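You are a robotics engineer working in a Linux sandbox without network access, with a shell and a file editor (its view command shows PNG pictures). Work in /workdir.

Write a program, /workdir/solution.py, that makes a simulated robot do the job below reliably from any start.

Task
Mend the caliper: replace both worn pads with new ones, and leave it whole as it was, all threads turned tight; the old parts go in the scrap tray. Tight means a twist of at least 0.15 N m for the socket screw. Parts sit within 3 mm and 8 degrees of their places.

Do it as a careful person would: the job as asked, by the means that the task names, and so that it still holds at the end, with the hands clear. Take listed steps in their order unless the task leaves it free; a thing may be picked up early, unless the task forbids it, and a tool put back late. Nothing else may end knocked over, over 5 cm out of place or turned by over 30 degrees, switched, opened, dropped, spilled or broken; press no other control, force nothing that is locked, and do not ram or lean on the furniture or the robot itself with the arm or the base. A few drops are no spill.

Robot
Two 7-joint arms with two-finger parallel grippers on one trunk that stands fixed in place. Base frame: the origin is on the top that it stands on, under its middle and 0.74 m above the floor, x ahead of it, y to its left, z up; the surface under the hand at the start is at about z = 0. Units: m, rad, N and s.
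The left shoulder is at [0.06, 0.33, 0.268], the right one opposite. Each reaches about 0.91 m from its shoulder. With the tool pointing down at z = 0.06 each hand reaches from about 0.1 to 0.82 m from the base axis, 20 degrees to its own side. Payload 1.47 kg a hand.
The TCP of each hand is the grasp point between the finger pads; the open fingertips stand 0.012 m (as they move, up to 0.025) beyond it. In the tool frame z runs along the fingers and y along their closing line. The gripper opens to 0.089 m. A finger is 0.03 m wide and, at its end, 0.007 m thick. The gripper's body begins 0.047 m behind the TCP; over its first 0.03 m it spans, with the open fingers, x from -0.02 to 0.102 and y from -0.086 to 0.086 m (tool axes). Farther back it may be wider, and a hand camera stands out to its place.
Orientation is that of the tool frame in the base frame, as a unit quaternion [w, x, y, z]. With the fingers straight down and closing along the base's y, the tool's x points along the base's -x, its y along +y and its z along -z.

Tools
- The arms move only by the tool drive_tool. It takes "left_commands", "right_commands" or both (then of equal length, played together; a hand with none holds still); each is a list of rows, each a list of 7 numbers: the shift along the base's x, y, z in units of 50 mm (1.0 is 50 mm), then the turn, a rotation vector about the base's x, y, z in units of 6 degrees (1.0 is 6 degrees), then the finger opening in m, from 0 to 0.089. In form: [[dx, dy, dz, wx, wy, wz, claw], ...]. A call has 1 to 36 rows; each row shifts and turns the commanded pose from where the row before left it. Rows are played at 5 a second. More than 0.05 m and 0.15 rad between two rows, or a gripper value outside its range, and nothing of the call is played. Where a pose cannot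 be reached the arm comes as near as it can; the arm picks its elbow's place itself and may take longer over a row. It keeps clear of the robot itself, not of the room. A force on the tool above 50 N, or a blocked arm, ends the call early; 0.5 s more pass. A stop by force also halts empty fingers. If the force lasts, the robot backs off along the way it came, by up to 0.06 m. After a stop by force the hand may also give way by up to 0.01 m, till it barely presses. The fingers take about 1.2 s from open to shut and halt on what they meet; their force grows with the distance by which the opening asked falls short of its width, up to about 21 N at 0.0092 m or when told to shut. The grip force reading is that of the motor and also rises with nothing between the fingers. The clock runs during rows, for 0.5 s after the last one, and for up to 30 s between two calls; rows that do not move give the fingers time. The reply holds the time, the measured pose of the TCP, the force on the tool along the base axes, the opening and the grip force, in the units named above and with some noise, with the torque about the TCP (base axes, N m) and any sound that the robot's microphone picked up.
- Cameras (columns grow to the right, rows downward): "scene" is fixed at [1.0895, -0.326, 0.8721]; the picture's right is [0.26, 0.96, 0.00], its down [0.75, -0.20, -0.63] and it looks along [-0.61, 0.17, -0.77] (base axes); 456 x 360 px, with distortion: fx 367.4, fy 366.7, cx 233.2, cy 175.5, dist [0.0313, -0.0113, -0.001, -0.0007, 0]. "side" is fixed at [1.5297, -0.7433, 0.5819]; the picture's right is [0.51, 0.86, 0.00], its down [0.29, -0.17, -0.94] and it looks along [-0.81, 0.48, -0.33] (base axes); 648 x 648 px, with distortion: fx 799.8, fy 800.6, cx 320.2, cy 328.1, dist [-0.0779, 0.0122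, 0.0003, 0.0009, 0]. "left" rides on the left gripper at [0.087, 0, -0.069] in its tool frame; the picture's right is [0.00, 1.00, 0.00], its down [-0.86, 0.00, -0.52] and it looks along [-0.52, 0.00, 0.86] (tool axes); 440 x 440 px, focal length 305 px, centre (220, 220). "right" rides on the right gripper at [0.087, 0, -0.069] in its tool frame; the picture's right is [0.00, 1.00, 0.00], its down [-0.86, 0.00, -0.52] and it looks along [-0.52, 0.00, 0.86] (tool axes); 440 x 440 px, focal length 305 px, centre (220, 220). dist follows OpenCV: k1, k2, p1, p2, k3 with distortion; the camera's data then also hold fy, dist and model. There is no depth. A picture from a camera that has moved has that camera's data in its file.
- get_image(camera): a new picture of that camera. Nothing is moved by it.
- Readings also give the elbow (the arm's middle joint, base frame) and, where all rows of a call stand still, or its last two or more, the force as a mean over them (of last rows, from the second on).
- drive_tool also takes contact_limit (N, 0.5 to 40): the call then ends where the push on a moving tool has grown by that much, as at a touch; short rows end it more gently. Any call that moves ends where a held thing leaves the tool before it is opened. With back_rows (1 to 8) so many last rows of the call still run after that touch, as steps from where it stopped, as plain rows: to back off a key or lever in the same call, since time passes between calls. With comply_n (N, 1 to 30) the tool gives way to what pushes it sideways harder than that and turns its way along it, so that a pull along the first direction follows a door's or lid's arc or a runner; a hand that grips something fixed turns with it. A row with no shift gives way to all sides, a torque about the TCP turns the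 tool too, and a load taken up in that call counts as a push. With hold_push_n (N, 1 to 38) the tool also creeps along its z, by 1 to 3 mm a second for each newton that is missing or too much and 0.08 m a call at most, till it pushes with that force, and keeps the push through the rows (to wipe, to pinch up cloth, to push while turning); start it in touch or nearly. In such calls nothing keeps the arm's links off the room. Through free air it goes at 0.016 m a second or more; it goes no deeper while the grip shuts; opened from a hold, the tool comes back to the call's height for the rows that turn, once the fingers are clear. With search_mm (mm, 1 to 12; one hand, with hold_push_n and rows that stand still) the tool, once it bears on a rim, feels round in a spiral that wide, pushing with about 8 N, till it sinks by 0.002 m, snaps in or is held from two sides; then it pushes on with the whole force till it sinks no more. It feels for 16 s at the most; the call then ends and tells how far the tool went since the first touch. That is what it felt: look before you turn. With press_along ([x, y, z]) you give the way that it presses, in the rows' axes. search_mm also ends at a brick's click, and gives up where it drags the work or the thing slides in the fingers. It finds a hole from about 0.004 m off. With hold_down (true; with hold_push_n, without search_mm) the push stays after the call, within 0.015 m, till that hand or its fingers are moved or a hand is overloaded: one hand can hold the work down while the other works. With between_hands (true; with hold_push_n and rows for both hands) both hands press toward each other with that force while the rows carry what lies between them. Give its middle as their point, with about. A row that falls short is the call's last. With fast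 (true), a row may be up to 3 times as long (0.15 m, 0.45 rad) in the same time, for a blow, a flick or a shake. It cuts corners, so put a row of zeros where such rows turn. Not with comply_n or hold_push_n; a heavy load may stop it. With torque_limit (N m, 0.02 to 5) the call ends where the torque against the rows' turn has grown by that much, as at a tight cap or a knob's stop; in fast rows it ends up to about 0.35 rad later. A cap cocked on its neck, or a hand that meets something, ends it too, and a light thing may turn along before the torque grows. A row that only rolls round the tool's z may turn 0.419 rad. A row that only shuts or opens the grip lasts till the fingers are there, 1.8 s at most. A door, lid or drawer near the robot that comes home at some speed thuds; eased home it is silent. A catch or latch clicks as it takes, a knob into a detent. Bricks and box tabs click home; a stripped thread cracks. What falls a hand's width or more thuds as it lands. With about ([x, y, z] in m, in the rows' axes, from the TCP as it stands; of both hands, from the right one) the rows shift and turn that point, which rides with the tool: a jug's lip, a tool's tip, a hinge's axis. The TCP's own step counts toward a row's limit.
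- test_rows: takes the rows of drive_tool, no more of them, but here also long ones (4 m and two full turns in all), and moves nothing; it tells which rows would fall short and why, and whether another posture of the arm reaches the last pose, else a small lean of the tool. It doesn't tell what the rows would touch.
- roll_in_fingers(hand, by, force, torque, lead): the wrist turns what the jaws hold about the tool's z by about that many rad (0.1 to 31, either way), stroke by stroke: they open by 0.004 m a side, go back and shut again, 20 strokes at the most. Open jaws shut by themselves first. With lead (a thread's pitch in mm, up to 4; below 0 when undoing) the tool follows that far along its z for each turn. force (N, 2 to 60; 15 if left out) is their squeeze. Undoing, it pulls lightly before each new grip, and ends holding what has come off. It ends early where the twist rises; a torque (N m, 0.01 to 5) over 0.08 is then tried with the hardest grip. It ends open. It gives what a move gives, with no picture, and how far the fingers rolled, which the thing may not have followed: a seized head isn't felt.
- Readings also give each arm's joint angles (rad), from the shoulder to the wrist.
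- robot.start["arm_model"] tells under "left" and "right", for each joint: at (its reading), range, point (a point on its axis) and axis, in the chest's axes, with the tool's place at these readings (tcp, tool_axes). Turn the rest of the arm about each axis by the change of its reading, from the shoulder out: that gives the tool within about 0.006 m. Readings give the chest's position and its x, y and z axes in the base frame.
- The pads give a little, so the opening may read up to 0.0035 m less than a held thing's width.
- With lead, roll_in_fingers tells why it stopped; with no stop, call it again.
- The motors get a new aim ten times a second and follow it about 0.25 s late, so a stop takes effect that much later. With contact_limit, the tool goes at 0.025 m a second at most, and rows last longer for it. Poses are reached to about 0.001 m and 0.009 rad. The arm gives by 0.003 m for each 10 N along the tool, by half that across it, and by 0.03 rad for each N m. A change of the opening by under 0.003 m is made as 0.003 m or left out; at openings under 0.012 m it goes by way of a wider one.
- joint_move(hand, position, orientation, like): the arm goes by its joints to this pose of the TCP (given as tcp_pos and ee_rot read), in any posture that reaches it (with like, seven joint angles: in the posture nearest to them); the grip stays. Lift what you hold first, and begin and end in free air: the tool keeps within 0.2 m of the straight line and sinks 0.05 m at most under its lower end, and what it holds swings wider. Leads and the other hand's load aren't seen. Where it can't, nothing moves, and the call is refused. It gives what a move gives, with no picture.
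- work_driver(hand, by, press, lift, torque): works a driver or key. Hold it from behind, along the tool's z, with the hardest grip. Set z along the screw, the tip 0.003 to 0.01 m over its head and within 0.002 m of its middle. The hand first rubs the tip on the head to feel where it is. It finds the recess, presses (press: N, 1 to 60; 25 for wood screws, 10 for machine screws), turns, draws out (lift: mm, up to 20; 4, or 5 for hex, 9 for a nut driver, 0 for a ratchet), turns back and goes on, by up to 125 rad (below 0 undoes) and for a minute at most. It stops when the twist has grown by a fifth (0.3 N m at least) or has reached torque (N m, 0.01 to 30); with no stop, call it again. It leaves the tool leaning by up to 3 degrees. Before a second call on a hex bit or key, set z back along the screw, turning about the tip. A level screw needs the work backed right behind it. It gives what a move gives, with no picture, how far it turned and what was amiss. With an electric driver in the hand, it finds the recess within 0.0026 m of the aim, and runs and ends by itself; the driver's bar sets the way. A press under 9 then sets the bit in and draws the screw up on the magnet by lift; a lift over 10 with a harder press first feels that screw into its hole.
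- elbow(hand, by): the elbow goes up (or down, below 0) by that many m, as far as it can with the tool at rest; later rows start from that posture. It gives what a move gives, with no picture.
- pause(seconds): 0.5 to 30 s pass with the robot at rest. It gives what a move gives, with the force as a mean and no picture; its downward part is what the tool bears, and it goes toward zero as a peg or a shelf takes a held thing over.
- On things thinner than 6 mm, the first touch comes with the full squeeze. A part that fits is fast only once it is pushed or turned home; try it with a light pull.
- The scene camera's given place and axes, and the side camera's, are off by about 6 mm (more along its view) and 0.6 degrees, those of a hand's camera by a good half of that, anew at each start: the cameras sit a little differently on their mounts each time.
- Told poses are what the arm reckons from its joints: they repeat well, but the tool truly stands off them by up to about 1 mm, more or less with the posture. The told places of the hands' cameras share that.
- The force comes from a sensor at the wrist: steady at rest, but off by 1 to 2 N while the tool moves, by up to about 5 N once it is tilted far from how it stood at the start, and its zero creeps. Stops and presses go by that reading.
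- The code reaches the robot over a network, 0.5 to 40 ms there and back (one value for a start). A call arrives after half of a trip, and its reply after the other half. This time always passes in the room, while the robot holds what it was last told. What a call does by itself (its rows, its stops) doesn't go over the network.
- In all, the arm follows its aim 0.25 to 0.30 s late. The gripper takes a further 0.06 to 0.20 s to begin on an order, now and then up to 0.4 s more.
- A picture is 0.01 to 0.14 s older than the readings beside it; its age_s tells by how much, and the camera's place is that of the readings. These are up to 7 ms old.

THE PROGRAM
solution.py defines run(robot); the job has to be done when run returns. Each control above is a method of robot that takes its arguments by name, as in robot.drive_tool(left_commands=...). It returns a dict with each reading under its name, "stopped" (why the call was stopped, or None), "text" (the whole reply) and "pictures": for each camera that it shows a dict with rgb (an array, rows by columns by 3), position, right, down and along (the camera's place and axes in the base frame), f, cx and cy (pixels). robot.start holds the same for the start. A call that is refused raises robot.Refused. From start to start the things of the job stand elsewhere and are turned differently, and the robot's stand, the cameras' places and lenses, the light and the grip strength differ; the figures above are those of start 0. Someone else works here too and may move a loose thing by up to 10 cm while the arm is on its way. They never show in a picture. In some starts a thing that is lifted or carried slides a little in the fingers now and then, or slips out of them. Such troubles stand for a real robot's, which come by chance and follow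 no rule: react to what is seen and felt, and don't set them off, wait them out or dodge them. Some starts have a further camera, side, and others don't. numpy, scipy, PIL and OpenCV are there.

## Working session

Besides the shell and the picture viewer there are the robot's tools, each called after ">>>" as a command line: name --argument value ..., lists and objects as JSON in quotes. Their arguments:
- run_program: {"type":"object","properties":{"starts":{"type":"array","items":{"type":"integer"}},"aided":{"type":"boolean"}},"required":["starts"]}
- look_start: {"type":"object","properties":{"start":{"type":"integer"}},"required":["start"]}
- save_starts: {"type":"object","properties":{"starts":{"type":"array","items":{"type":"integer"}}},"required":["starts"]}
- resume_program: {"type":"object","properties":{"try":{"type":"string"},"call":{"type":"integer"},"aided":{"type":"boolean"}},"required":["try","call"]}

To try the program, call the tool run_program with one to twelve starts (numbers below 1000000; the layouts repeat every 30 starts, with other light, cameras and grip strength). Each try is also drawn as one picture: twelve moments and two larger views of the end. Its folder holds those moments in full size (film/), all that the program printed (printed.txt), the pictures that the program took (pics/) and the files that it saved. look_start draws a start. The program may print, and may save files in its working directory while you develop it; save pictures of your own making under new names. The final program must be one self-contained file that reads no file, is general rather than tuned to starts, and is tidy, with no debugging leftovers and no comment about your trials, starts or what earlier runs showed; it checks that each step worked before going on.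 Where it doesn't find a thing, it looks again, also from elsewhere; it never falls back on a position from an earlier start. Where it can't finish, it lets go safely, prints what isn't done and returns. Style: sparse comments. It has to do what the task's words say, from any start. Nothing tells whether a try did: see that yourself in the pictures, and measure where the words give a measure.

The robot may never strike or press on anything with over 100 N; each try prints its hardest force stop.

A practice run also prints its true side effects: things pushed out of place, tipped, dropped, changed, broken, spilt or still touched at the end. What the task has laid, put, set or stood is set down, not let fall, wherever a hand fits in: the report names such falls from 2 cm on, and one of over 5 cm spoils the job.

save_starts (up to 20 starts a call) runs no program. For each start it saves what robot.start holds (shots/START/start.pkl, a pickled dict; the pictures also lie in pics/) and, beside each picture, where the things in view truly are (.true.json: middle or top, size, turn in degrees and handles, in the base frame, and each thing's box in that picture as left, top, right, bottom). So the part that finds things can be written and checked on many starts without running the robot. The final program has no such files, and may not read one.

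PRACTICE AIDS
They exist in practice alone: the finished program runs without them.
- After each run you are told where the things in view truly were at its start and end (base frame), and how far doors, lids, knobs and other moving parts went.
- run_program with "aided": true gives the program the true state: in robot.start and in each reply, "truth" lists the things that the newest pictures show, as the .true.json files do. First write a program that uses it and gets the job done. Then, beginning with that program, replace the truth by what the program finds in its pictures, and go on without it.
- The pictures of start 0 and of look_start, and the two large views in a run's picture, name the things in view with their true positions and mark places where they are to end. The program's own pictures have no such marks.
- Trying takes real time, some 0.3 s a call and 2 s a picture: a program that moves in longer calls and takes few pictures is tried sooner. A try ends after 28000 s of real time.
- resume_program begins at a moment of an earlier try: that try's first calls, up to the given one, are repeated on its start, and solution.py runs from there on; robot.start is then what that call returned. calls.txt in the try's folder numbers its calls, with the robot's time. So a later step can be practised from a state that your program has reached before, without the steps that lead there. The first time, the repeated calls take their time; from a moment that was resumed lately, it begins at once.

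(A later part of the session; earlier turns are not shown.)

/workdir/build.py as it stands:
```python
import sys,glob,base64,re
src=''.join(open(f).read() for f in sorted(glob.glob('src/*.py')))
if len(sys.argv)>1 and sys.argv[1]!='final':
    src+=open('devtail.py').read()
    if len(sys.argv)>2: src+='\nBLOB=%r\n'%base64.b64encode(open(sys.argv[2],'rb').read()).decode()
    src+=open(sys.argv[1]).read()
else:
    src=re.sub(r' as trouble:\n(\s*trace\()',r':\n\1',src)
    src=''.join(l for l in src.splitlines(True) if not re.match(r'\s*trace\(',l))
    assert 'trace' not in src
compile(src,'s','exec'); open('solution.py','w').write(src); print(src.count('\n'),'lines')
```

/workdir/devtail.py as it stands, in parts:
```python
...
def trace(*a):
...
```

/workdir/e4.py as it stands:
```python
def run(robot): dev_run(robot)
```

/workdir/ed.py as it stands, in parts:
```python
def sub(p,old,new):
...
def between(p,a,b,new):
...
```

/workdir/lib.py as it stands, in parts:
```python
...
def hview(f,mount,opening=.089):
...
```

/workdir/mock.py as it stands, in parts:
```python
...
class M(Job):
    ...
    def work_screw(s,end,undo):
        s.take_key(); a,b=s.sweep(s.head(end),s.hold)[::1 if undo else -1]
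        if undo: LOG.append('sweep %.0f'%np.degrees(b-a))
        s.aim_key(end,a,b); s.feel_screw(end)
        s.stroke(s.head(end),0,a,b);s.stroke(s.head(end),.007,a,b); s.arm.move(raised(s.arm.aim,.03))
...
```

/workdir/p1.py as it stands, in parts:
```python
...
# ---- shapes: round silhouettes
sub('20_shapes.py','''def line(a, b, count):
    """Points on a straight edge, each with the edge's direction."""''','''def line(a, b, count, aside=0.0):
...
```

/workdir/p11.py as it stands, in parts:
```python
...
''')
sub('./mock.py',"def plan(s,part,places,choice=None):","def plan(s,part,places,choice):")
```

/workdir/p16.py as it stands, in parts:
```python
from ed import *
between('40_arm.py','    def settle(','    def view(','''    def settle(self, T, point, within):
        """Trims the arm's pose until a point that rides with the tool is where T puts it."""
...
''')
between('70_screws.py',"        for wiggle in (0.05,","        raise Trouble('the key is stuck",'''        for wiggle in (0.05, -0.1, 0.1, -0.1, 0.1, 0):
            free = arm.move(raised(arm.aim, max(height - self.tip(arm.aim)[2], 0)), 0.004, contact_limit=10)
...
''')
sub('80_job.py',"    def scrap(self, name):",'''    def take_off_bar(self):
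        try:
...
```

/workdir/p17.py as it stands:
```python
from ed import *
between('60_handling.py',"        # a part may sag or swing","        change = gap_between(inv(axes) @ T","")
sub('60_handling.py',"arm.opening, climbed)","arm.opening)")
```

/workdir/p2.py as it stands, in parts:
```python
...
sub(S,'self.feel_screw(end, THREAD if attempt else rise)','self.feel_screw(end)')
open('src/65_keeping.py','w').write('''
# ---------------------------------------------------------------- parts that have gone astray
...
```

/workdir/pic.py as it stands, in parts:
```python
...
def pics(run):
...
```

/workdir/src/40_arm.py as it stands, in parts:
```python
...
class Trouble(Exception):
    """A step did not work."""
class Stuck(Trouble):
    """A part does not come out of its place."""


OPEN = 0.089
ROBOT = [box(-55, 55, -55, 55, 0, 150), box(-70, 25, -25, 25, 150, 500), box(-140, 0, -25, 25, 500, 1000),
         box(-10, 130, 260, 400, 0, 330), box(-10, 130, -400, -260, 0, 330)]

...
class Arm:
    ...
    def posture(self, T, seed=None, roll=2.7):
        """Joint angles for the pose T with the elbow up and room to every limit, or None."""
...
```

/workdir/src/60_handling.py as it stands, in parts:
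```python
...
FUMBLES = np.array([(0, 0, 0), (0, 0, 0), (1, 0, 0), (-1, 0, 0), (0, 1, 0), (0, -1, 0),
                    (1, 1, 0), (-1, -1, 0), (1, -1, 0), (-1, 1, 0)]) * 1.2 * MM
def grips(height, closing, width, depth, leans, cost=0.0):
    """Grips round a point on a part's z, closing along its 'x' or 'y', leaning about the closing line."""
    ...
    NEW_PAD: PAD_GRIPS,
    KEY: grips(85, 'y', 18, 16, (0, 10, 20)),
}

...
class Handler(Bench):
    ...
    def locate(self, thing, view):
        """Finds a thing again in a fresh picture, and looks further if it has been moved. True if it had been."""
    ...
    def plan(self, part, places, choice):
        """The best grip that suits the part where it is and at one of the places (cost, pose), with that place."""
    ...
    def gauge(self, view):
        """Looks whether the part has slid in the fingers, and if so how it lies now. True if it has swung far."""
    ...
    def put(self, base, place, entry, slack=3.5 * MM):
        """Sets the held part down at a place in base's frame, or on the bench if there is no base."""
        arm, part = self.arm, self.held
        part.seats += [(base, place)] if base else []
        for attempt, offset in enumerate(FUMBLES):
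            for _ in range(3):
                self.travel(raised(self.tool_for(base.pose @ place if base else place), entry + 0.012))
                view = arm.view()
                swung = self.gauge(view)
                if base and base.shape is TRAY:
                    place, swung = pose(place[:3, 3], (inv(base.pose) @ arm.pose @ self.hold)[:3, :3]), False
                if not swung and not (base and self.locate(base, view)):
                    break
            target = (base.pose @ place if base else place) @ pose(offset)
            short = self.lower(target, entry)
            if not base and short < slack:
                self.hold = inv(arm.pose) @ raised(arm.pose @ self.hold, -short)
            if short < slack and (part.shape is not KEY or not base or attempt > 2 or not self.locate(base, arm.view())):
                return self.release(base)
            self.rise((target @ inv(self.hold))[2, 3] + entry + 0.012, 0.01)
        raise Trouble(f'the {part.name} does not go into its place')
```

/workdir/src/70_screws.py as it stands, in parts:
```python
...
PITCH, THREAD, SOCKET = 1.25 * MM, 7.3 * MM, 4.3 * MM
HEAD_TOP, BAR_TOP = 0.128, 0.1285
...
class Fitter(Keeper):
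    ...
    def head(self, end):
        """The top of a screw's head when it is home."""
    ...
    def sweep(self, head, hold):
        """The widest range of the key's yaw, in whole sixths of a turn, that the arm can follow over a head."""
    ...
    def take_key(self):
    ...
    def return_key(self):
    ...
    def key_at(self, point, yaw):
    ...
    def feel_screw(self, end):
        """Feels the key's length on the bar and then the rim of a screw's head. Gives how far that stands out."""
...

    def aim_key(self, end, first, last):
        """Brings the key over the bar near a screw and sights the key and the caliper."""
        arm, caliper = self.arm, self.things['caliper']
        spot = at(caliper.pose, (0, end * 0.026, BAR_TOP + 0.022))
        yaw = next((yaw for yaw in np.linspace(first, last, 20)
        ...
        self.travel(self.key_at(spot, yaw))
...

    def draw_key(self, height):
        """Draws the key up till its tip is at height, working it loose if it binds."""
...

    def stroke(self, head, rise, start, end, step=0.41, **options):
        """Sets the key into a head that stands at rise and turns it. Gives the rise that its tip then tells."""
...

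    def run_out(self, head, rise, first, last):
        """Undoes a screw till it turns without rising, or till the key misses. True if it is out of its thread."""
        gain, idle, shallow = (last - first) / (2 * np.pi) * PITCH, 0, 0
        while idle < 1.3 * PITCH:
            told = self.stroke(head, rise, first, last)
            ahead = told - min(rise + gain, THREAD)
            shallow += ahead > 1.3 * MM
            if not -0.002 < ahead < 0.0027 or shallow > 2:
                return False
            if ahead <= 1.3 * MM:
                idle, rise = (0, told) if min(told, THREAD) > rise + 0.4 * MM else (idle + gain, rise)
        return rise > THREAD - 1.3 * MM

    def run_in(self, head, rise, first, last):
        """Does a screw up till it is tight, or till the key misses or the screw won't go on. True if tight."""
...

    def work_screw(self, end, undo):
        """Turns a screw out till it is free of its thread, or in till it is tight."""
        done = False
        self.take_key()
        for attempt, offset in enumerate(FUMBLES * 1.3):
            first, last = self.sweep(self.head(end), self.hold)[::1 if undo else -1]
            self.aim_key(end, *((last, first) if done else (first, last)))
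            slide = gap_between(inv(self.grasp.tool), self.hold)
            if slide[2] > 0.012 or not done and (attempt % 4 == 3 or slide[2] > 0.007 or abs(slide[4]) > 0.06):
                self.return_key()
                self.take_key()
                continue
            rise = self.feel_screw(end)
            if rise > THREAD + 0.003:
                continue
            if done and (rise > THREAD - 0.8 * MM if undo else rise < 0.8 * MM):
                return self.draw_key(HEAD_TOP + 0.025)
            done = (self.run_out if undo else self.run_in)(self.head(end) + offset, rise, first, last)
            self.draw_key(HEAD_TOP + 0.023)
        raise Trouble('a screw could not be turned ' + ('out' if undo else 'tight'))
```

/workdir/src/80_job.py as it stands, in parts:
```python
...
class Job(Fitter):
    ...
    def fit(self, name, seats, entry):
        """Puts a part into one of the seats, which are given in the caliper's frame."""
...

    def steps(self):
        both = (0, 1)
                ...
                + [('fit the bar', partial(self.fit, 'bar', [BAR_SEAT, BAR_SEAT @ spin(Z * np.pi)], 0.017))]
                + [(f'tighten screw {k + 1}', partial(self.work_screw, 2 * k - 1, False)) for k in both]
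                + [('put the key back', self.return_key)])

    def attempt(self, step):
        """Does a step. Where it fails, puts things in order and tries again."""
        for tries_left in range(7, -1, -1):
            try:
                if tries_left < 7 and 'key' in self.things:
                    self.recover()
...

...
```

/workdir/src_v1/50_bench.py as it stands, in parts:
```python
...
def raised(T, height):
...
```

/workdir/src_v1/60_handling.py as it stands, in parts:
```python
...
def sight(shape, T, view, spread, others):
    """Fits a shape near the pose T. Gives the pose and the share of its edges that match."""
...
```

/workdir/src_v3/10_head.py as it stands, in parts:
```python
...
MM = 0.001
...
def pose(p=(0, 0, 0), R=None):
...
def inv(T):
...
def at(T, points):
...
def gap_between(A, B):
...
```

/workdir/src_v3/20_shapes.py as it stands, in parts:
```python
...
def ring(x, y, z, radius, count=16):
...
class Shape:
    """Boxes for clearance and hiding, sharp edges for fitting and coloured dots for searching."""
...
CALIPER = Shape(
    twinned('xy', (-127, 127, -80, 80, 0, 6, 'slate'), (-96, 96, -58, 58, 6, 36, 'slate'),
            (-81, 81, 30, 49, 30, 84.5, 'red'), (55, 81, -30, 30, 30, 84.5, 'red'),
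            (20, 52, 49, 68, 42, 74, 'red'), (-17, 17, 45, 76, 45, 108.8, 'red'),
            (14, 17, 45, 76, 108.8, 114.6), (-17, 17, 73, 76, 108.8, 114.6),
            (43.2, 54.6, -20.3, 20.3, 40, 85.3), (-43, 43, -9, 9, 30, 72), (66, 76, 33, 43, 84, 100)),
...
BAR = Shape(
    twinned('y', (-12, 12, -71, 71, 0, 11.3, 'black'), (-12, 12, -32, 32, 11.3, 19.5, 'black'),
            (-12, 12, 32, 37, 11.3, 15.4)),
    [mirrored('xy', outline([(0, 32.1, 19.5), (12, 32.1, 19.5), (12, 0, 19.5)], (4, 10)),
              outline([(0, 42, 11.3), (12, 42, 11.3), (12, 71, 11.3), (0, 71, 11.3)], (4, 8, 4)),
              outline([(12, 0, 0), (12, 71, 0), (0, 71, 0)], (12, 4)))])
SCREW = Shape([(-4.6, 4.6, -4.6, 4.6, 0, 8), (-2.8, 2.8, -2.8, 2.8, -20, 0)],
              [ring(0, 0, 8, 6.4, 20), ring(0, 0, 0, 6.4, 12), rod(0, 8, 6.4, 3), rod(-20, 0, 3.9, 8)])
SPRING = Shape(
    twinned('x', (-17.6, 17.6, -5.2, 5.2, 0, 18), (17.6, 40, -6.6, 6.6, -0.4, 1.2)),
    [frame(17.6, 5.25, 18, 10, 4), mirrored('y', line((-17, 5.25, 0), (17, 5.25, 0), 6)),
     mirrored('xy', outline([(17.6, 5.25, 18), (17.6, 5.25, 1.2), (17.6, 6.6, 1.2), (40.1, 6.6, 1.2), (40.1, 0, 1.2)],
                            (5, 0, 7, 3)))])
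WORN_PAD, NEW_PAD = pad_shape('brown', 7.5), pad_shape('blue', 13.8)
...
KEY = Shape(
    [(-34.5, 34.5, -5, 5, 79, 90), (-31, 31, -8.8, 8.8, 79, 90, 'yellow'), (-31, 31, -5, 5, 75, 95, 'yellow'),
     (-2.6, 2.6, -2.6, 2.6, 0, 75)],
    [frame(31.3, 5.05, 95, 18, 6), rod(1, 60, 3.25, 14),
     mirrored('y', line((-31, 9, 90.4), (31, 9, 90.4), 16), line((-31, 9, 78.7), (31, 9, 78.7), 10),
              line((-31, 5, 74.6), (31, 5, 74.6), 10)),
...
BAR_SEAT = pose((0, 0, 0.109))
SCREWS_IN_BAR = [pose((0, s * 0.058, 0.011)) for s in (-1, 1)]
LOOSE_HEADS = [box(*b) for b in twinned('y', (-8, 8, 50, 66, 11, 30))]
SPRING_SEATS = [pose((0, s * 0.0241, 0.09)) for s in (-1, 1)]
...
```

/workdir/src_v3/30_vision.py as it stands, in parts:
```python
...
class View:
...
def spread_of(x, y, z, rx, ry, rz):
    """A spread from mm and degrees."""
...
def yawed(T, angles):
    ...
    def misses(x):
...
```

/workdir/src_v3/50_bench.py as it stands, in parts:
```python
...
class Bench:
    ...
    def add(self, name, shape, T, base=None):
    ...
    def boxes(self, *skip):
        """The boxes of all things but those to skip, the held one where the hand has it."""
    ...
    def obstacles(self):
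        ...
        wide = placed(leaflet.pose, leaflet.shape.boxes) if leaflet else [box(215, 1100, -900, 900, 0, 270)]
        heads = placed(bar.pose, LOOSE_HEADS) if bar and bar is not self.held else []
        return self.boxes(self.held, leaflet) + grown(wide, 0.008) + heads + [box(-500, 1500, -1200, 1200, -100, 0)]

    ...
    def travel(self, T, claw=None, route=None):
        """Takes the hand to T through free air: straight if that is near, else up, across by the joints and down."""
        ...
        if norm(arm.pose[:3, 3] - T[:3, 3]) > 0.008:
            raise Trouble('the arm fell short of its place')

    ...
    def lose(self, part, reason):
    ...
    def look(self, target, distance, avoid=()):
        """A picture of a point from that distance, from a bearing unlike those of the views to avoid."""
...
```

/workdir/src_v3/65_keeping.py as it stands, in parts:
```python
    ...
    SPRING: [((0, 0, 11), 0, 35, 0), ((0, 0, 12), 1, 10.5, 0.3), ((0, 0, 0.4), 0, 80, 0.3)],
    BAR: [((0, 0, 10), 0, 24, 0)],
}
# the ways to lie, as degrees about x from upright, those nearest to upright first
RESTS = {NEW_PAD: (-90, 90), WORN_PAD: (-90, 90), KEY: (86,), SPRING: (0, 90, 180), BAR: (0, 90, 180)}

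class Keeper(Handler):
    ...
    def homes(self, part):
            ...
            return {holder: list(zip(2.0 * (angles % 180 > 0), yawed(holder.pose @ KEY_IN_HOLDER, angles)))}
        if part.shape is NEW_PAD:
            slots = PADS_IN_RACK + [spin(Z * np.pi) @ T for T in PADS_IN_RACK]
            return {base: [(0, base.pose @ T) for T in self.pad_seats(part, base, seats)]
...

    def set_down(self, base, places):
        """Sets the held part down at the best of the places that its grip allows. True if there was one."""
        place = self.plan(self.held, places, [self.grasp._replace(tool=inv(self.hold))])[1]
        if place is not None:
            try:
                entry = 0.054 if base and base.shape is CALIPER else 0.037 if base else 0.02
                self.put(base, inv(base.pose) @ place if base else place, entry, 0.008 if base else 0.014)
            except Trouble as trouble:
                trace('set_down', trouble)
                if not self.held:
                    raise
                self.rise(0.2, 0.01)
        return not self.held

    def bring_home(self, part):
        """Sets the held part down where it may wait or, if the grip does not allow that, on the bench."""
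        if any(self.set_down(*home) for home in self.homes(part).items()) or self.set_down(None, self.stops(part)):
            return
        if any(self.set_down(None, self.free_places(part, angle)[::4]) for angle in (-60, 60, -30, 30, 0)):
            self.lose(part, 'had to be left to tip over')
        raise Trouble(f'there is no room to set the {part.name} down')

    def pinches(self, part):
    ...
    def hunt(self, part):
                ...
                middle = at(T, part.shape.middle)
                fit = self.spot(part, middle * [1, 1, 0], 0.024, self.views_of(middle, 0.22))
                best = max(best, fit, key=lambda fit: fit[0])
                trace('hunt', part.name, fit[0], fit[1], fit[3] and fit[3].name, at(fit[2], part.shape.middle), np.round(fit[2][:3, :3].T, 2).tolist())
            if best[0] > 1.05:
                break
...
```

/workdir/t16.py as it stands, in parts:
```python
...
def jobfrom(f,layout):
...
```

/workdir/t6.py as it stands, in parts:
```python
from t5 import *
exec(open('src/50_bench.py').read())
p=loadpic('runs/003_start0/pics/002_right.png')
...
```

```bash
cd /workdir && cp -r src src_v4 && cat > p18.py <<'EOF'
from ed import *
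sub('60_handling.py',"    KEY: grips(85, 'y', 18, 16, (0, 10, 20)),\n","    KEY: grips(85, 'y', 18, 21, (0, 10, 20)),\n    SCREW: grips(4, 'x', 13, 3, (0, 10, 20)) + grips(4, 'y', 13, 3, (0, 10, 20)),\n")
sub('20_shapes.py',"SCREW = Shape([(-4.6, 4.6, -4.6, 4.6, 0, 8), (-2.8, 2.8, -2.8, 2.8, -20, 0)],\n              [ring(",
 "SCREW = Shape(\n    [(-4.6, 4.6, -4.6, 4.6, 0, 8), (-1, 1, -6.4, 6.4, 0, 8), (-2.8, 2.8, -2.8, 2.8, -20, 0)],\n    [ring(")
sub('40_arm.py','''    """A part does not come out of its place."""
''','''    """A part does not come out of its place."""


class Unturned(Trouble):
    """A screw does not follow the key."""
''')
sub('65_keeping.py',"    BAR: [((0, 0, 10), 0, 24, 0)],\n","    BAR: [((0, 0, 10), 0, 24, 0)],\n    SCREW: [((0, 0, 4), 0, 13, 0)],\n")
sub('65_keeping.py',"KEY: (86,), SPRING: (0, 90, 180), BAR: (0, 90, 180)}","KEY: (86, 180), SPRING: (0, 90, 180), BAR: (0, 90, 180),\n         SCREW: (83, 180)}")
between('65_keeping.py',"    def set_down(","    def bring_home(",'''    def set_down(self, base, places):
        """Sets the held part down at the best of the places that its grip allows. True if there was one."""
        entry = 0.054 if base and base.shape is CALIPER else 0.037 if base else 0.02
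        to_base = inv(base.pose) if base else np.eye(4)
        for _ in range(3):
            hold = self.hold
            place = self.plan(self.held, places, [self.grasp._replace(tool=inv(hold))])[1]
            if place is None:
                break
            try:
                self.put(base, to_base @ place, entry, 0.008 if base else 0.014)
                return True
            except Trouble as trouble:
                trace('set_down', trouble)
                if not self.held:
                    raise
                self.rise(0.2, 0.01)
            if self.hold is hold:
                break
        return False

''')
between('70_screws.py',"    def aim_key(","    def draw_key(",'''    def ready_key(self, end, way):
        """Brings the key over the bar near a screw and sights both. Grips the key anew if it has slid far."""
        arm, caliper = self.arm, self.things['caliper']
        spot = at(caliper.pose, (0, end * 0.026, BAR_TOP + 0.022))
        for _ in range(8):
            self.take_key()
            yaws = np.linspace(*self.sweep(self.head(end), self.hold)[::way], 20)
            yaw = next((yaw for yaw in yaws if arm.posture(self.key_at(spot + Z * 0.008, yaw), roll=2.75) is not None), None)
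            if yaw is not None:
                self.travel(self.key_at(spot, yaw))
                view = arm.view()
                self.gauge(view)
                self.locate(caliper, view)
                slide = gap_between(inv(self.grasp.tool), self.hold)
                first, last = self.sweep(self.head(end), self.hold)
                if -0.009 < slide[2] < 0.013 and abs(slide[4]) < 0.11 and first < last:
                    return first, last
            self.return_key()
        raise Trouble('the key does not stay put in the fingers')

''')
between('70_screws.py',"    def run_out(","    def run_in(",'''    def run_out(self, head, rise, first, last):
        """Undoes a screw by the rest of its thread, and on till it turns without rising. False if the key misses."""
        gain = (last - first) / (2 * np.pi) * PITCH
        left, idle = THREAD - rise + PITCH, 0
        while left > 0 or idle < 1.3 * PITCH:
            told = self.stroke(head, rise, first, last)
            if not -0.0028 < told - rise < gain + 0.0024:
                return False
            told, left = min(told, rise + idle + gain + 0.3 * MM, THREAD), left - gain
            idle, rise = (0, told) if told > rise + 0.4 * MM else (idle + gain, rise)
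        return True

''')
between('70_screws.py',"    def work_screw(",None,'''    def work_screw(self, end, undo):
        """Turns a screw out till it is free of its thread, or in till it is tight."""
        way, run = (1, self.run_out) if undo else (-1, self.run_in)
        done, best, fumbles = False, -np.inf, 0
        while fumbles < len(FUMBLES) - 1:
            first, last = self.ready_key(end, -way if done else way)[::way]
            rise = self.feel_screw(end)
            if not -0.002 < rise < THREAD + 0.003:
                fumbles += 3
                continue
            best, fumbles = (way * rise, 0) if way * rise > best + 0.5 * MM else (best, fumbles + 1)
            if done and (rise > THREAD + (-0.8 if fumbles else 0.3) * MM if undo else rise < 0.9 * MM):
                return self.draw_key(HEAD_TOP + 0.025)
            done = run(self.head(end) + FUMBLES[fumbles] * 1.3, rise, first, last)
            self.draw_key(HEAD_TOP + 0.023)
            if fumbles % 4 == 3 and not done:
                self.return_key()
        self.draw_key(HEAD_TOP + 0.025)
        raise Unturned('a screw could not be turned ' + ('out' if undo else 'tight'))
''')
sub('80_job.py',"    def steps(self):",'''    def fit_screw(self, k):
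        """Looks for a screw in its hole in the bar, and puts it there if it is not."""
        name, caliper = f'screw {k + 1}', self.things['caliper']
        if name not in self.things:
            self.add(name, SCREW, SCREW_SEATS[k], caliper)
        screw = self.things[name]
        view = screw.base and self.look(screw.pose[:3, 3], 0.2)
        if view:
            screw.pose, share = sight(SCREW, screw.pose, view, spread_of(4, 4, 1, 1, 1, 1), self.boxes(screw))
            trace('screw', share, gap_between(caliper.pose @ SCREW_SEATS[k], screw.pose))
            if share < 0.4:
                self.lose(screw, 'is not in the bar')
        self.fit(name, yawed(SCREW_SEATS[k], np.arange(0, 360, 10)), 0.02)

    def do_up(self, k):
        try:
            self.work_screw(2 * k - 1, False)
        except Unturned:
            self.return_key()
            self.fit_screw(k)
            raise

    def steps(self):''')
sub('80_job.py',"partial(self.work_screw, 2 * k - 1, False)","partial(self.do_up, k)")
sub('20_shapes.py',"LOOSE_HEADS =","SCREW_SEATS = [raised(BAR_SEAT @ T, 0.0075) for T in SCREWS_IN_BAR]\nLOOSE_HEADS =")
sub('65_keeping.py',"        if part.shape is NEW_PAD:\n            slots","""        if part.shape is SCREW:
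            return {caliper: [(0, T) for T in yawed(caliper.pose @ part.seats[0][1], np.arange(0, 360, 30))]}
        if part.shape is NEW_PAD:
            slots""")
sub('50_bench.py',"if bar and bar is not self.held else []","if bar and bar is not self.held and not self.screws() else []")
EOF
python3 p18.py; grep -n "LOOSE_HEADS" src/*.py
```

```text
src/20_shapes.py:162:LOOSE_HEADS = [box(*b) for b in twinned('y', (-8, 8, 50, 66, 11, 30))]
src/50_bench.py:61:        heads = placed(bar.pose, LOOSE_HEADS) if bar and bar is not self.held and not self.screws() else []
```

```bash
cd /workdir && python3 - <<'EOF'
from ed import *
sub('50_bench.py',"if bar and bar is not self.held and not self.screws() else []","if bar and not bar.base and bar is not self.held else []")
EOF
cat lib.py; cat > t26.py <<'EOF'
from t16 import *
from pic import pics
import lib
def go(run,st,lay,name,sets):
    P=pics(run); job=jobfrom(f'runs/{run}/state_{st}.pkl',lay)
    p=job.things[name]; p.lost=True; p.seats=p.seats[:1]
    for last,c,span in sets:
        cs=sorted(k for k in P if k<=last)[-3:]
        views=[hview(P[k],job.arm.mount,0.089) for k in cs]; t0=time.time()
        m,sh,T,b=job.spot(p,np.r_[c,0],span,views); print(cs,span,round(m,2),round(sh,2),at(T,p.shape.middle),T[:3,2],'%.1fs'%(time.time()-t0))
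if __name__=='__main__':
    go('032_start125',426,5,'key',[(496,(.5795,-.3328),.084),(545,(.366,-.141),.084),(557,(.3128,-.0936),.084)])
    go('032_start149',477,29,'key',[(1297,(.3185,-.586),.084),(1309,(.3286,-.5153),.084),(1237,(.695,-.363),.084)])
EOF
python3 build.py e4.py && python3 t26.py
```

```text
import glob,time,sys
for f in sorted(glob.glob('src/*.py')): exec(open(f).read())
exec(open('devtail.py').read())
from dev import *
from summ import load
def hview(f,mount,opening=.089):
    p=loadpic(f); tool=camera_pose(p)@inv(pose((0.088,0,-0.069))@pose(R=CAMERA_IN_TOOL[:3,:3]))
    v=View(p,mount,placed(tool,finger_boxes(opening))); v.tool=tool; return v
def show(v,items,s=3,crop=None,label=''):
    U=[];O=[]
    for sh,T in items:
        others=[b for s2,T2 in items if T2 is not T for b in placed(T2,s2.boxes)]
        _,uv,n=v.edges_of(sh,T,others)
        if len(uv): o,w=v.edge_offsets(uv,n,1.5); U.append(uv); O.append((abs(o)<.9)&(w>.3))
    return overlay(v.rgb,np.vstack(U),np.concatenate(O),s=s,crop=crop,label=label)
def state(f):
    st=pickle.load(open(f,'rb')); st['T']={n:T for n,s,T,b in st['things']}; st['S']={n:SHAPES[s] for n,s,T,b in st['things']}; return st
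1877 lines
[426 0s] spot key [(0.0, 0.0), (1.35, 0.63), (1.23, 0.46), (0.42, 0.35), (0.05, 0.0)]
[492, 494, 496] 0.084 1.35 0.63 [ 0.5786 -0.4065  0.0067] [0.0599 0.9959 0.0676] 2.0s
[426 0s] spot key [(0.0, 0.0), (0.97, 0.4), (1.61, 0.73), (0.41, 0.35), (0.05, 0.0)]
[541, 543, 545] 0.084 1.61 0.73 [ 0.3391 -0.1179  0.047 ] [ 0.0069 -0.0008 -1.    ] 1.9s
[426 0s] spot key [(0.0, 0.0), (0.94, 0.37), (0.12, 0.19), (1.73, 0.81), (0.27, 0.25), (0.23, 0.29), (0.05, 0.0)]
[553, 555, 557] 0.084 1.73 0.81 [ 0.3397 -0.1186  0.0473] [-0.0015  0.003  -1.    ] 2.0s
[477 0s] spot key [(0.0, 0.0), (1.04, 0.43), (1.73, 0.82), (0.05, 0.0)]
[1293, 1295, 1297] 0.084 1.73 0.82 [ 0.3241 -0.5501  0.0461] [-0.0017 -0.003  -1.    ] 1.4s
[477 0s] spot key [(0.0, 0.0), (0.98, 0.43), (1.81, 0.89), (0.19, 0.09)]
[1305, 1307, 1309] 0.084 1.81 0.89 [ 0.3237 -0.551   0.0467] [-0.0034  0.0021 -1.    ] 1.4s
[477 0s] spot key [(0.0, 0.0), (1.63, 0.82), (0.63, 0.28), (1.08, 0.36), (0.58, 0.24), (1.47, 0.83), (1.16, 0.64), (0.05, 0.0)]
[1233, 1235, 1237] 0.084 1.63 0.82 [ 0.6953 -0.3629  0.0079] [0.939  0.3366 0.0709] 2.0s
```

```bash
cd /workdir && python3 - <<'EOF'
from ed import *
sub('65_keeping.py',"middle * [1, 1, 0], 0.024,","middle * [1, 1, 0], 0.084,")
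sub('65_keeping.py',"if best[0] > 1.05:","if best[0] > 1.25:")
sub('60_handling.py',"part.seats += [(base, place)] if base else []","part.seats[1:] = [(base, place)] if base else part.seats[1:]")
sub('50_bench.py',"            raise Trouble('the arm fell short","            arm.aim = arm.pose\n            raise Trouble('the arm fell short")
sub('80_job.py',"range(7, -1, -1):\n            try:\n                if tries_left < 7","range(9, -1, -1):\n            try:\n                if tries_left < 9")
sub('./mock.py',"s.take_key(); a,b=s.sweep(s.head(end),s.hold)[::1 if undo else -1]","a,b=s.ready_key(end,1 if undo else -1)[::1 if undo else -1]")
sub('./mock.py',"s.aim_key(end,a,b); ","")
EOF
ls runs/032_start149/*.pkl | tr '\n' ' '; python3 mock.py 5 14 29 | cut -c1-200; python3 build.py e4.py runs/032_start149/state_605.pkl
```

```text
runs/032_start149/state_022.pkl runs/032_start149/state_153.pkl runs/032_start149/state_293.pkl runs/032_start149/state_304.pkl runs/032_start149/state_319.pkl runs/032_start149/state_334.pkl runs/032_start149/state_349.pkl runs/032_start149/state_366.pkl runs/032_start149/state_385.pkl runs/032_start149/state_401.pkl runs/032_start149/state_422.pkl runs/032_start149/state_439.pkl runs/032_start149/state_455.pkl runs/032_start149/state_477.pkl runs/032_start149/state_605.pkl 5 OK 10s cpu jointjump [ 1.   0.2 -0.8 -0.1 -0.3  0.   0.2]|key w18 lean20->20 tilt0|sweep 300|unreach [ 0.605 -0.1    0.259]|sweep 240|key w18 lean20->20 tilt0|bar w24 lean0->0 tilt0|spring1 w35 lean
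14 OK 19s cpu key w18 lean20->20 tilt0|sweep 120|sweep 240|key w18 lean20->20 tilt0|bar w24 lean0->0 tilt0|spring1 w35 lean0->0 tilt0|spring2 w35 lean0->0 tilt0|wornpad1 w30 lean0->46 tilt46|wornpad2 
 (guessed tray 0.04)29 OK 16s cpu key w18 lean20->20 tilt0|sweep 120|sweep 240|key w18 lean20->20 tilt0|bar w24 lean0->0 tilt0|spring1 w35 lean0->0 tilt0|spring2 w35 lean0->0 tilt0|wornpad1 w30 lean0-
1880 lines
```

```bash
cd /workdir && ls && wc -l src/* && cat src/80_job.py
```

```text
P0.pkl
base0.py
base1.py
build.py
dev.py
devtail.py
e1.py
e2.py
e3.py
e4.py
e5.py
e6.py
e7.py
e_tmp.py
ed.py
final_v1.py
g1.py
g2.py
g3.py
g4.py
g5.py
g6.py
geo.py
lg.sh
lib.py
m1.txt
m2.txt
mk.sh
mock.py
mont.py
p1.py
p10.py
p11.py
p12.py
p13.py
p14.py
p15.py
p16.py
p17.py
p18.py
p2.py
p3.py
p4.py
p5.py
p6.py
p7.py
p8.py
p9.py
pic.py
pics
runs
shots
solution.py
src
src_v1
src_v2
src_v3
src_v4
start0
summ.py
t1.py
t10.py
t11.py
t12.py
t13.py
t14.py
t15.py
t16.py
t17.py
t18.py
t19.py
t2.py
t20.py
t21.py
t22.py
t23.py
t24.py
t25.py
t26.py
t3.py
t4.py
t5.py
t6.py
t7.py
t8.py
t9.py
v
  118 src/10_head.py
  167 src/20_shapes.py
  242 src/30_vision.py
  185 src/40_arm.py
  273 src/50_bench.py
  262 src/60_handling.py
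  221 src/65_keeping.py
  204 src/70_screws.py
  142 src/80_job.py
 1814 total

# ---------------------------------------------------------------- the job

class Job(Fitter):
    def prepare(self):
        self.things, self.near = {}, []
        self.find_caliper()
        self.find_leaflet()
        self.calibrate()
        caliper = self.things['caliper']
        self.add('bar', BAR, BAR_SEAT, caliper)
        _, holder, rack = (self.find(name) for name in ('tray', 'holder', 'rack'))
        rack.shape, holder.shape = RACK, HOLDER
        self.add('key', KEY, KEY_IN_HOLDER, holder)
        for k in (0, 1):
            self.add(f'new pad {k + 1}', NEW_PAD, PADS_IN_RACK[k], rack)
            self.add(f'worn pad {k + 1}', WORN_PAD, PAD_SEATS[k], caliper)
            self.add(f'spring {k + 1}', SPRING, SPRING_SEATS[k], caliper)

    def set_aside(self, name):
        part = self.things[name]
        if part.base or part.pose[2, 3] > 0.01:
            self.put(None, self.take(part, lambda: self.free_places(part)), 0.02, 0.008)

    def take_off_bar(self):
        try:
            self.set_aside('bar')
        except Stuck:
            for end in (-1, 1):
                self.work_screw(end, True)
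            raise

    def scrap(self, name):
        pad, tray = self.things[name], self.things['tray']
        if pad.base is tray:
            return
        place = self.take(pad, lambda: self.tray_places((56, 46, 36, 20)), [g for g in PAD_GRIPS if g.width > 0.02])
        self.put(tray, inv(tray.pose) @ place, 0.045, 0.03)
        foot = pad.pose[:3, 3] * [1, 1, 0] + Z * 0.009
        pad.pose = pose(foot, turn(np.cross(pad.pose[:3, 2], -Z) * np.arcsin(pad.pose[2, 2])) @ pad.pose[:3, :3])
        view = self.look(tray.pose[:3, 3], 0.33)
        if view and self.locate(tray, view):
            self.lose(pad, 'may have missed the tray')

    def fit(self, name, seats, entry):
        """Puts a part into one of the seats, which are given in the caliper's frame."""
        part, caliper = self.things[name], self.things['caliper']
        for tries_left in range(3, -1, -1):
            if part.base is caliper:
                misses = [gap_between(caliper.pose @ seat, part.pose) for seat in seats]
                trace('fitted', name, min(misses, key=norm))
                if any(norm(miss[:3]) < 2.6 * MM and norm(miss[3:]) < rad(6) for miss in misses):
                    return
            if tries_left:
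                place = self.take(part, lambda: [(0, caliper.pose @ seat) for seat in seats])
                self.put(caliper, min(seats, key=lambda seat: norm(gap_between(caliper.pose @ seat, place))), entry)
        raise Trouble(f'the {name} does not sit right')

    def fit_pad(self, k):
        pad = self.things[f'new pad {k + 1}']
        self.fit(pad.name, self.pad_seats(pad, self.things['caliper'], NEW_PAD_SEATS), 0.054)

    def fit_spring(self, k):
        caliper = self.things['caliper']
        pad = min((inv(caliper.pose) @ t.pose for t in self.things.values() if t.shape is NEW_PAD),
                  key=lambda T: norm(T[:3, 3] - SPRING_SEATS[k][:3, 3]))
        x, y, _ = at(pad, Z * 0.06)
        seat = SPRING_SEATS[k].copy()
        seat[:2, 3] = x, (y + seat[1, 3]) / 2
        self.fit(f'spring {k + 1}', [seat, seat @ spin(Z * np.pi)], 0.022)

    def fit_screw(self, k):
        """Looks for a screw in its hole in the bar, and puts it there if it is not."""
        name, caliper = f'screw {k + 1}', self.things['caliper']
        if name not in self.things:
            self.add(name, SCREW, SCREW_SEATS[k], caliper)
        screw = self.things[name]
        view = screw.base and self.look(screw.pose[:3, 3], 0.2)
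        if view:
            screw.pose, share = sight(SCREW, screw.pose, view, spread_of(4, 4, 1, 1, 1, 1), self.boxes(screw))
            trace('screw', share, gap_between(caliper.pose @ SCREW_SEATS[k], screw.pose))
            if share < 0.4:
                self.lose(screw, 'is not in the bar')
        self.fit(name, yawed(SCREW_SEATS[k], np.arange(0, 360, 10)), 0.02)

    def do_up(self, k):
        try:
            self.work_screw(2 * k - 1, False)
        except Unturned:
            self.return_key()
            self.fit_screw(k)
            raise

    def steps(self):
        both = (0, 1)
        return ([(f'undo screw {k + 1}', partial(self.work_screw, 2 * k - 1, True)) for k in both]
                + [('put the key down', self.return_key), ('take off the bar', self.take_off_bar)]
                + [(f'take off spring {k + 1}', partial(self.set_aside, f'spring {k + 1}')) for k in both]
                + [(f'scrap worn pad {k + 1}', partial(self.scrap, f'worn pad {k + 1}')) for k in both]
                + [(f'fit new pad {k + 1}', partial(self.fit_pad, k)) for k in both]
                + [(f'fit spring {k + 1}', partial(self.fit_spring, k)) for k in both]
                + [('fit the bar', partial(self.fit, 'bar', [BAR_SEAT, BAR_SEAT @ spin(Z * np.pi)], 0.017))]
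                + [(f'tighten screw {k + 1}', partial(self.do_up, k)) for k in both]
                + [('put the key back', self.return_key)])

    def attempt(self, step):
        """Does a step. Where it fails, puts things in order and tries again."""
        for tries_left in range(9, -1, -1):
            try:
                if tries_left < 9 and 'key' in self.things:
                    self.recover()
                return step()
            except (Trouble, self.robot.Refused) as trouble:
                trace('TROUBLE', trouble)
                if not tries_left:
                    raise

    def withdraw(self):
        """Sets down what the hand still holds and takes the hand up, clear of the work."""
        arm = self.arm
        with suppress(Trouble, self.robot.Refused):
            if self.held:
                self.rise(0.2, 0.01)
                self.bring_home(self.held)
        if self.held:
            arm.move(raised(arm.aim, -arm.aim[2, 3]), 0.01, contact_limit=5)
            arm.grip(self.grasp.claw)
        arm.move(raised(arm.aim, max(0.24 - arm.aim[2, 3], 0)), 0.02)


def run(robot):
    job = Job(robot)
    steps = [('find the things', job.prepare)] + job.steps()
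    for k, (_, step) in enumerate(steps):
        try:
            job.attempt(step)
        except (Trouble, robot.Refused) as trouble:
            print(f'Stopped: {trouble}. Not done: {", ".join(name for name, _ in steps[k:])}.')
            break
    else:
        print('Both pads are replaced and both screws are tight.')
    job.withdraw()
```

```bash
cd /workdir && cat src/70_screws.py
```

```text
# ---------------------------------------------------------------- screws

PITCH, THREAD, SOCKET = 1.25 * MM, 7.3 * MM, 4.3 * MM
HEAD_TOP, BAR_TOP = 0.128, 0.1285
TIGHT = 0.35


class Fitter(Keeper):
    """Turns the screws with the key, stroke by stroke, and follows them by the depth of its tip."""

    def head(self, end):
        """The top of a screw's head when it is home."""
        return at(self.things['caliper'].pose, (0, end * 0.058, HEAD_TOP))

    def sweep(self, head, hold):
        """The widest range of the key's yaw, in whole sixths of a turn, that the arm can follow over a head."""
        step, good = rad(5), []
        for yaw in np.arange(72) * step:
            postures = [self.arm.posture(flat(*head[:2], yaw, head[2] + h) @ inv(hold), roll=2.73) for h in (0, 0.03)]
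            good.append(all(p is not None for p in postures) and self.room(postures[:1], 0.018) > 0.008)
        count, first = max((len(list(itertools.takewhile(bool, good[k:] + good[:k]))), k) for k in range(72))
        middle, half = (first + (count - 1) / 2) * step, np.clip((count - 1) // 12, 0, 5) * np.pi / 6
        return middle - half, middle + half

    def take_key(self):
        if self.held:
            return
        key, heads = self.things['key'], [self.head(end) for end in (-1, 1)]
        choice = []
        for grip in sorted(GRIPS[KEY], key=lambda grip: grip.cost):
            if all(grip.cost <= other.cost for other in choice) and self.reaches(key.pose @ grip.tool, grip) is not None:
                span = min(np.ptp(self.sweep(head, inv(grip.tool))) for head in heads)
                choice += [grip._replace(cost=grip.cost + max(4 - span, 0))] * int(span > 1)
        if not choice:
            raise Trouble('the key cannot be worked on the screws')
        self.take(key, lambda: [(0, key.pose)], choice)

    def return_key(self):
        key, holder = self.things['key'], self.things['holder']
        for _ in range(3):
            if key.base is holder and abs(key.pose[:3, 0] @ holder.pose[:3, 0]) < 0.35:
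                return
            self.take_key()
            self.bring_home(key)
            if not key.base:
                break
        raise Trouble('the key is not back in its holder')

    def key_at(self, point, yaw):
        return flat(*point[:2], yaw, point[2]) @ inv(self.hold)

    def tip(self, tool):
        return at(tool, self.hold[:3, 3])

    def key_yaw(self, near):
        return near + wrap(yaw_of(self.arm.aim @ self.hold) - near)

    def arc(self, point, start, end, step=0.41):
        """Steps that turn the key on its tip; they may be long only as far as the hand just rolls."""
        tool = inv(self.hold)
        rolls = norm(tool[:2, 2]) < np.sin(rad(12.5))
        step = min(step, max(0.14, rolls * 1.5 * MM / max(norm(tool[:2, 3]), MM)))
        count = max(int(np.ceil(abs(end - start) / step)), 1)
        return [(self.key_at(point, yaw), 0) for yaw in np.linspace(start, end, count + 1)[1:]]

    def press(self, steps, **options):
        """Plays steps while the key is pushed down."""
        arm = self.arm
        done = arm.play(steps, hold_push_n=5, press_along=[0, 0, -1], **options)
        arm.aim = raised(arm.aim, arm.pose[2, 3] - arm.aim[2, 3] - done * 1.5 * MM)
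        self.check_hold()

    def hop(self, point, height):
        """Lifts the key's tip to height and takes it over to point."""
        arm = self.arm
        way = [arm.aim, raised(arm.aim, max(height - self.tip(arm.aim)[2], 0))]
        way += [self.key_at(np.r_[point[:2], z], self.key_yaw(0)) for z in (height, point[2])]
        arm.play([step for A, B in zip(way, way[1:]) for step in arm.leg(A, B) * 2])
        self.check_move()

    def feel(self, point, gap):
        """Touches down on a point from gap above it. Gives how much higher the tip came to rest."""
        self.hop(point + Z * gap, HEAD_TOP + 0.017)
        self.press([(self.arm.aim, 0)] * 8)
        trace('felt', self.tip(self.arm.pose)[2] - point[2], self.arm.force)
        return self.tip(self.arm.pose)[2] - point[2]

    def feel_screw(self, end):
        """Feels the key's length on the bar and then the rim of a screw's head. Gives how far that stands out."""
        arm, caliper = self.arm, self.things['caliper']
        longer = self.feel(at(caliper.pose, (0, end * 0.026, BAR_TOP)), 0.005)
        self.hold = inv(arm.pose) @ raised(arm.pose @ self.hold, -longer)
        return self.feel(at(caliper.pose, (0, end * 0.0525, HEAD_TOP)), THREAD + 0.006)

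    def ready_key(self, end, way):
        """Brings the key over the bar near a screw and sights both. Grips the key anew if it has slid far."""
        arm, caliper = self.arm, self.things['caliper']
        spot = at(caliper.pose, (0, end * 0.026, BAR_TOP + 0.022))
        for _ in range(8):
            self.take_key()
            yaws = np.linspace(*self.sweep(self.head(end), self.hold)[::way], 20)
            yaw = next((yaw for yaw in yaws if arm.posture(self.key_at(spot + Z * 0.008, yaw), roll=2.75) is not None), None)
            if yaw is not None:
                self.travel(self.key_at(spot, yaw))
                view = arm.view()
                self.gauge(view)
                self.locate(caliper, view)
                slide = gap_between(inv(self.grasp.tool), self.hold)
                first, last = self.sweep(self.head(end), self.hold)
                if -0.009 < slide[2] < 0.013 and abs(slide[4]) < 0.11 and first < last:
                    return first, last
            self.return_key()
        raise Trouble('the key does not stay put in the fingers')

    def draw_key(self, height):
        """Draws the key up till its tip is at height, working it loose if it binds."""
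        arm = self.arm
        for wiggle in (0.05, -0.1, 0.1, -0.1, 0.1, 0):
            free = arm.move(raised(arm.aim, max(height - self.tip(arm.aim)[2], 0)), 0.004, contact_limit=10)
            self.check_hold()
            if free and self.tip(arm.pose)[2] > height - 1.5 * MM:
                return
            trace('BINDS', free, arm.force, arm.moment, self.tip(arm.pose)[2] - height)
            arm.aim = raised(arm.aim, arm.pose[2, 3] - arm.aim[2, 3])
            if not free:
                arm.play(self.arc(self.tip(arm.aim) - Z * MM, self.key_yaw(0), self.key_yaw(0) + wiggle) * 2)
        raise Trouble('the key is stuck in a screw')

    def stroke(self, head, rise, start, end, step=0.41, **options):
        """Sets the key into a head that stands at rise and turns it. Gives the rise that its tip then tells."""
        arm = self.arm
        over = head + Z * (rise + 0.0035)
        self.draw_key(max(over[2], self.tip(arm.pose)[2] + 0.003))
        trace('  drawn', (self.tip(arm.pose) - head) * 1000, arm.force)
        back = self.arc(self.tip(arm.aim), self.key_yaw((start + end) / 2), start)
        arm.play(back + arm.leg(back[-1][0], self.key_at(over, start)))
        self.check_move()
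        arm.settle(arm.aim, self.hold[:3, 3], 0.7 * MM)
        trace('  poised', (self.tip(arm.pose) - over) * 1000, arm.force, arm.moment)
        self.press([(arm.aim, 0)] * 3 + self.arc(over, start, end, step), **options)
        trace('stroke', (self.tip(arm.pose) - head) * 1000 + [0, 0, 4.3], arm.force, arm.moment, arm.joints[[2, 6]], arm.stopped)
        return self.tip(arm.pose)[2] - head[2] + SOCKET

    def tighten(self, head, end):
        """Goes on turning a seated screw in small steps. True once the twist is well over what is asked."""
        arm = self.arm
        yaw, twist = self.key_yaw(end + 2.6), 0
        while twist < TIGHT and yaw > end - 0.1:
            steps = self.arc(np.r_[head[:2], self.tip(arm.aim)[2]], yaw, yaw - 0.1, 0.05)
            self.press(steps + steps[-1:] * 2)
            twist, yaw = arm.moment[2], yaw - 0.1
            trace('tighten', twist, self.tip(arm.pose)[2] - head[2] + SOCKET)
        for _ in range(8):
            if arm.moment[2] > 0.08:
                arm.play(self.arc(self.tip(arm.aim), yaw, yaw + 0.04) * 2)
                yaw += 0.04
                trace('eased', arm.moment)
        return twist >= TIGHT

    def run_out(self, head, rise, first, last):
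        """Undoes a screw by the rest of its thread, and on till it turns without rising. False if the key misses."""
        gain = (last - first) / (2 * np.pi) * PITCH
        left, idle = THREAD - rise + PITCH, 0
        while left > 0 or idle < 1.3 * PITCH:
            told = self.stroke(head, rise, first, last)
            if not -0.0028 < told - rise < gain + 0.0024:
                return False
            told, left = min(told, rise + idle + gain + 0.3 * MM, THREAD), left - gain
            idle, rise = (0, told) if told > rise + 0.4 * MM else (idle + gain, rise)
        return True

    def run_in(self, head, rise, first, last):
        """Does a screw up till it is tight, or till the key misses or the screw won't go on. True if tight."""
        gain, idle = (first - last) / (2 * np.pi) * PITCH, 0
        while idle < 2 * PITCH:
            near = rise - idle < gain + 0.6 * MM
            told = self.stroke(head, rise, first, last, 0.14 if near else 0.41, torque_limit=0.15)
            if not -0.002 - gain < told - rise < 0.0027:
                break
            idle, rise = (0, told) if told < rise - 0.3 * MM else (idle + gain, rise)
            if self.arm.stopped and (rise - idle > 0.002 or self.tighten(head, last)):
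                return rise - idle <= 0.002
        return False

    def work_screw(self, end, undo):
        """Turns a screw out till it is free of its thread, or in till it is tight."""
        way, run = (1, self.run_out) if undo else (-1, self.run_in)
        done, best, fumbles = False, -np.inf, 0
        while fumbles < len(FUMBLES) - 1:
            first, last = self.ready_key(end, -way if done else way)[::way]
            rise = self.feel_screw(end)
            if not -0.002 < rise < THREAD + 0.003:
                fumbles += 3
                continue
            best, fumbles = (way * rise, 0) if way * rise > best + 0.5 * MM else (best, fumbles + 1)
            if done and (rise > THREAD + (-0.8 if fumbles else 0.3) * MM if undo else rise < 0.9 * MM):
                return self.draw_key(HEAD_TOP + 0.025)
            done = run(self.head(end) + FUMBLES[fumbles] * 1.3, rise, first, last)
            self.draw_key(HEAD_TOP + 0.023)
            if fumbles % 4 == 3 and not done:
                self.return_key()
        self.draw_key(HEAD_TOP + 0.025)
        raise Unturned('a screw could not be turned ' + ('out' if undo else 'tight'))
```

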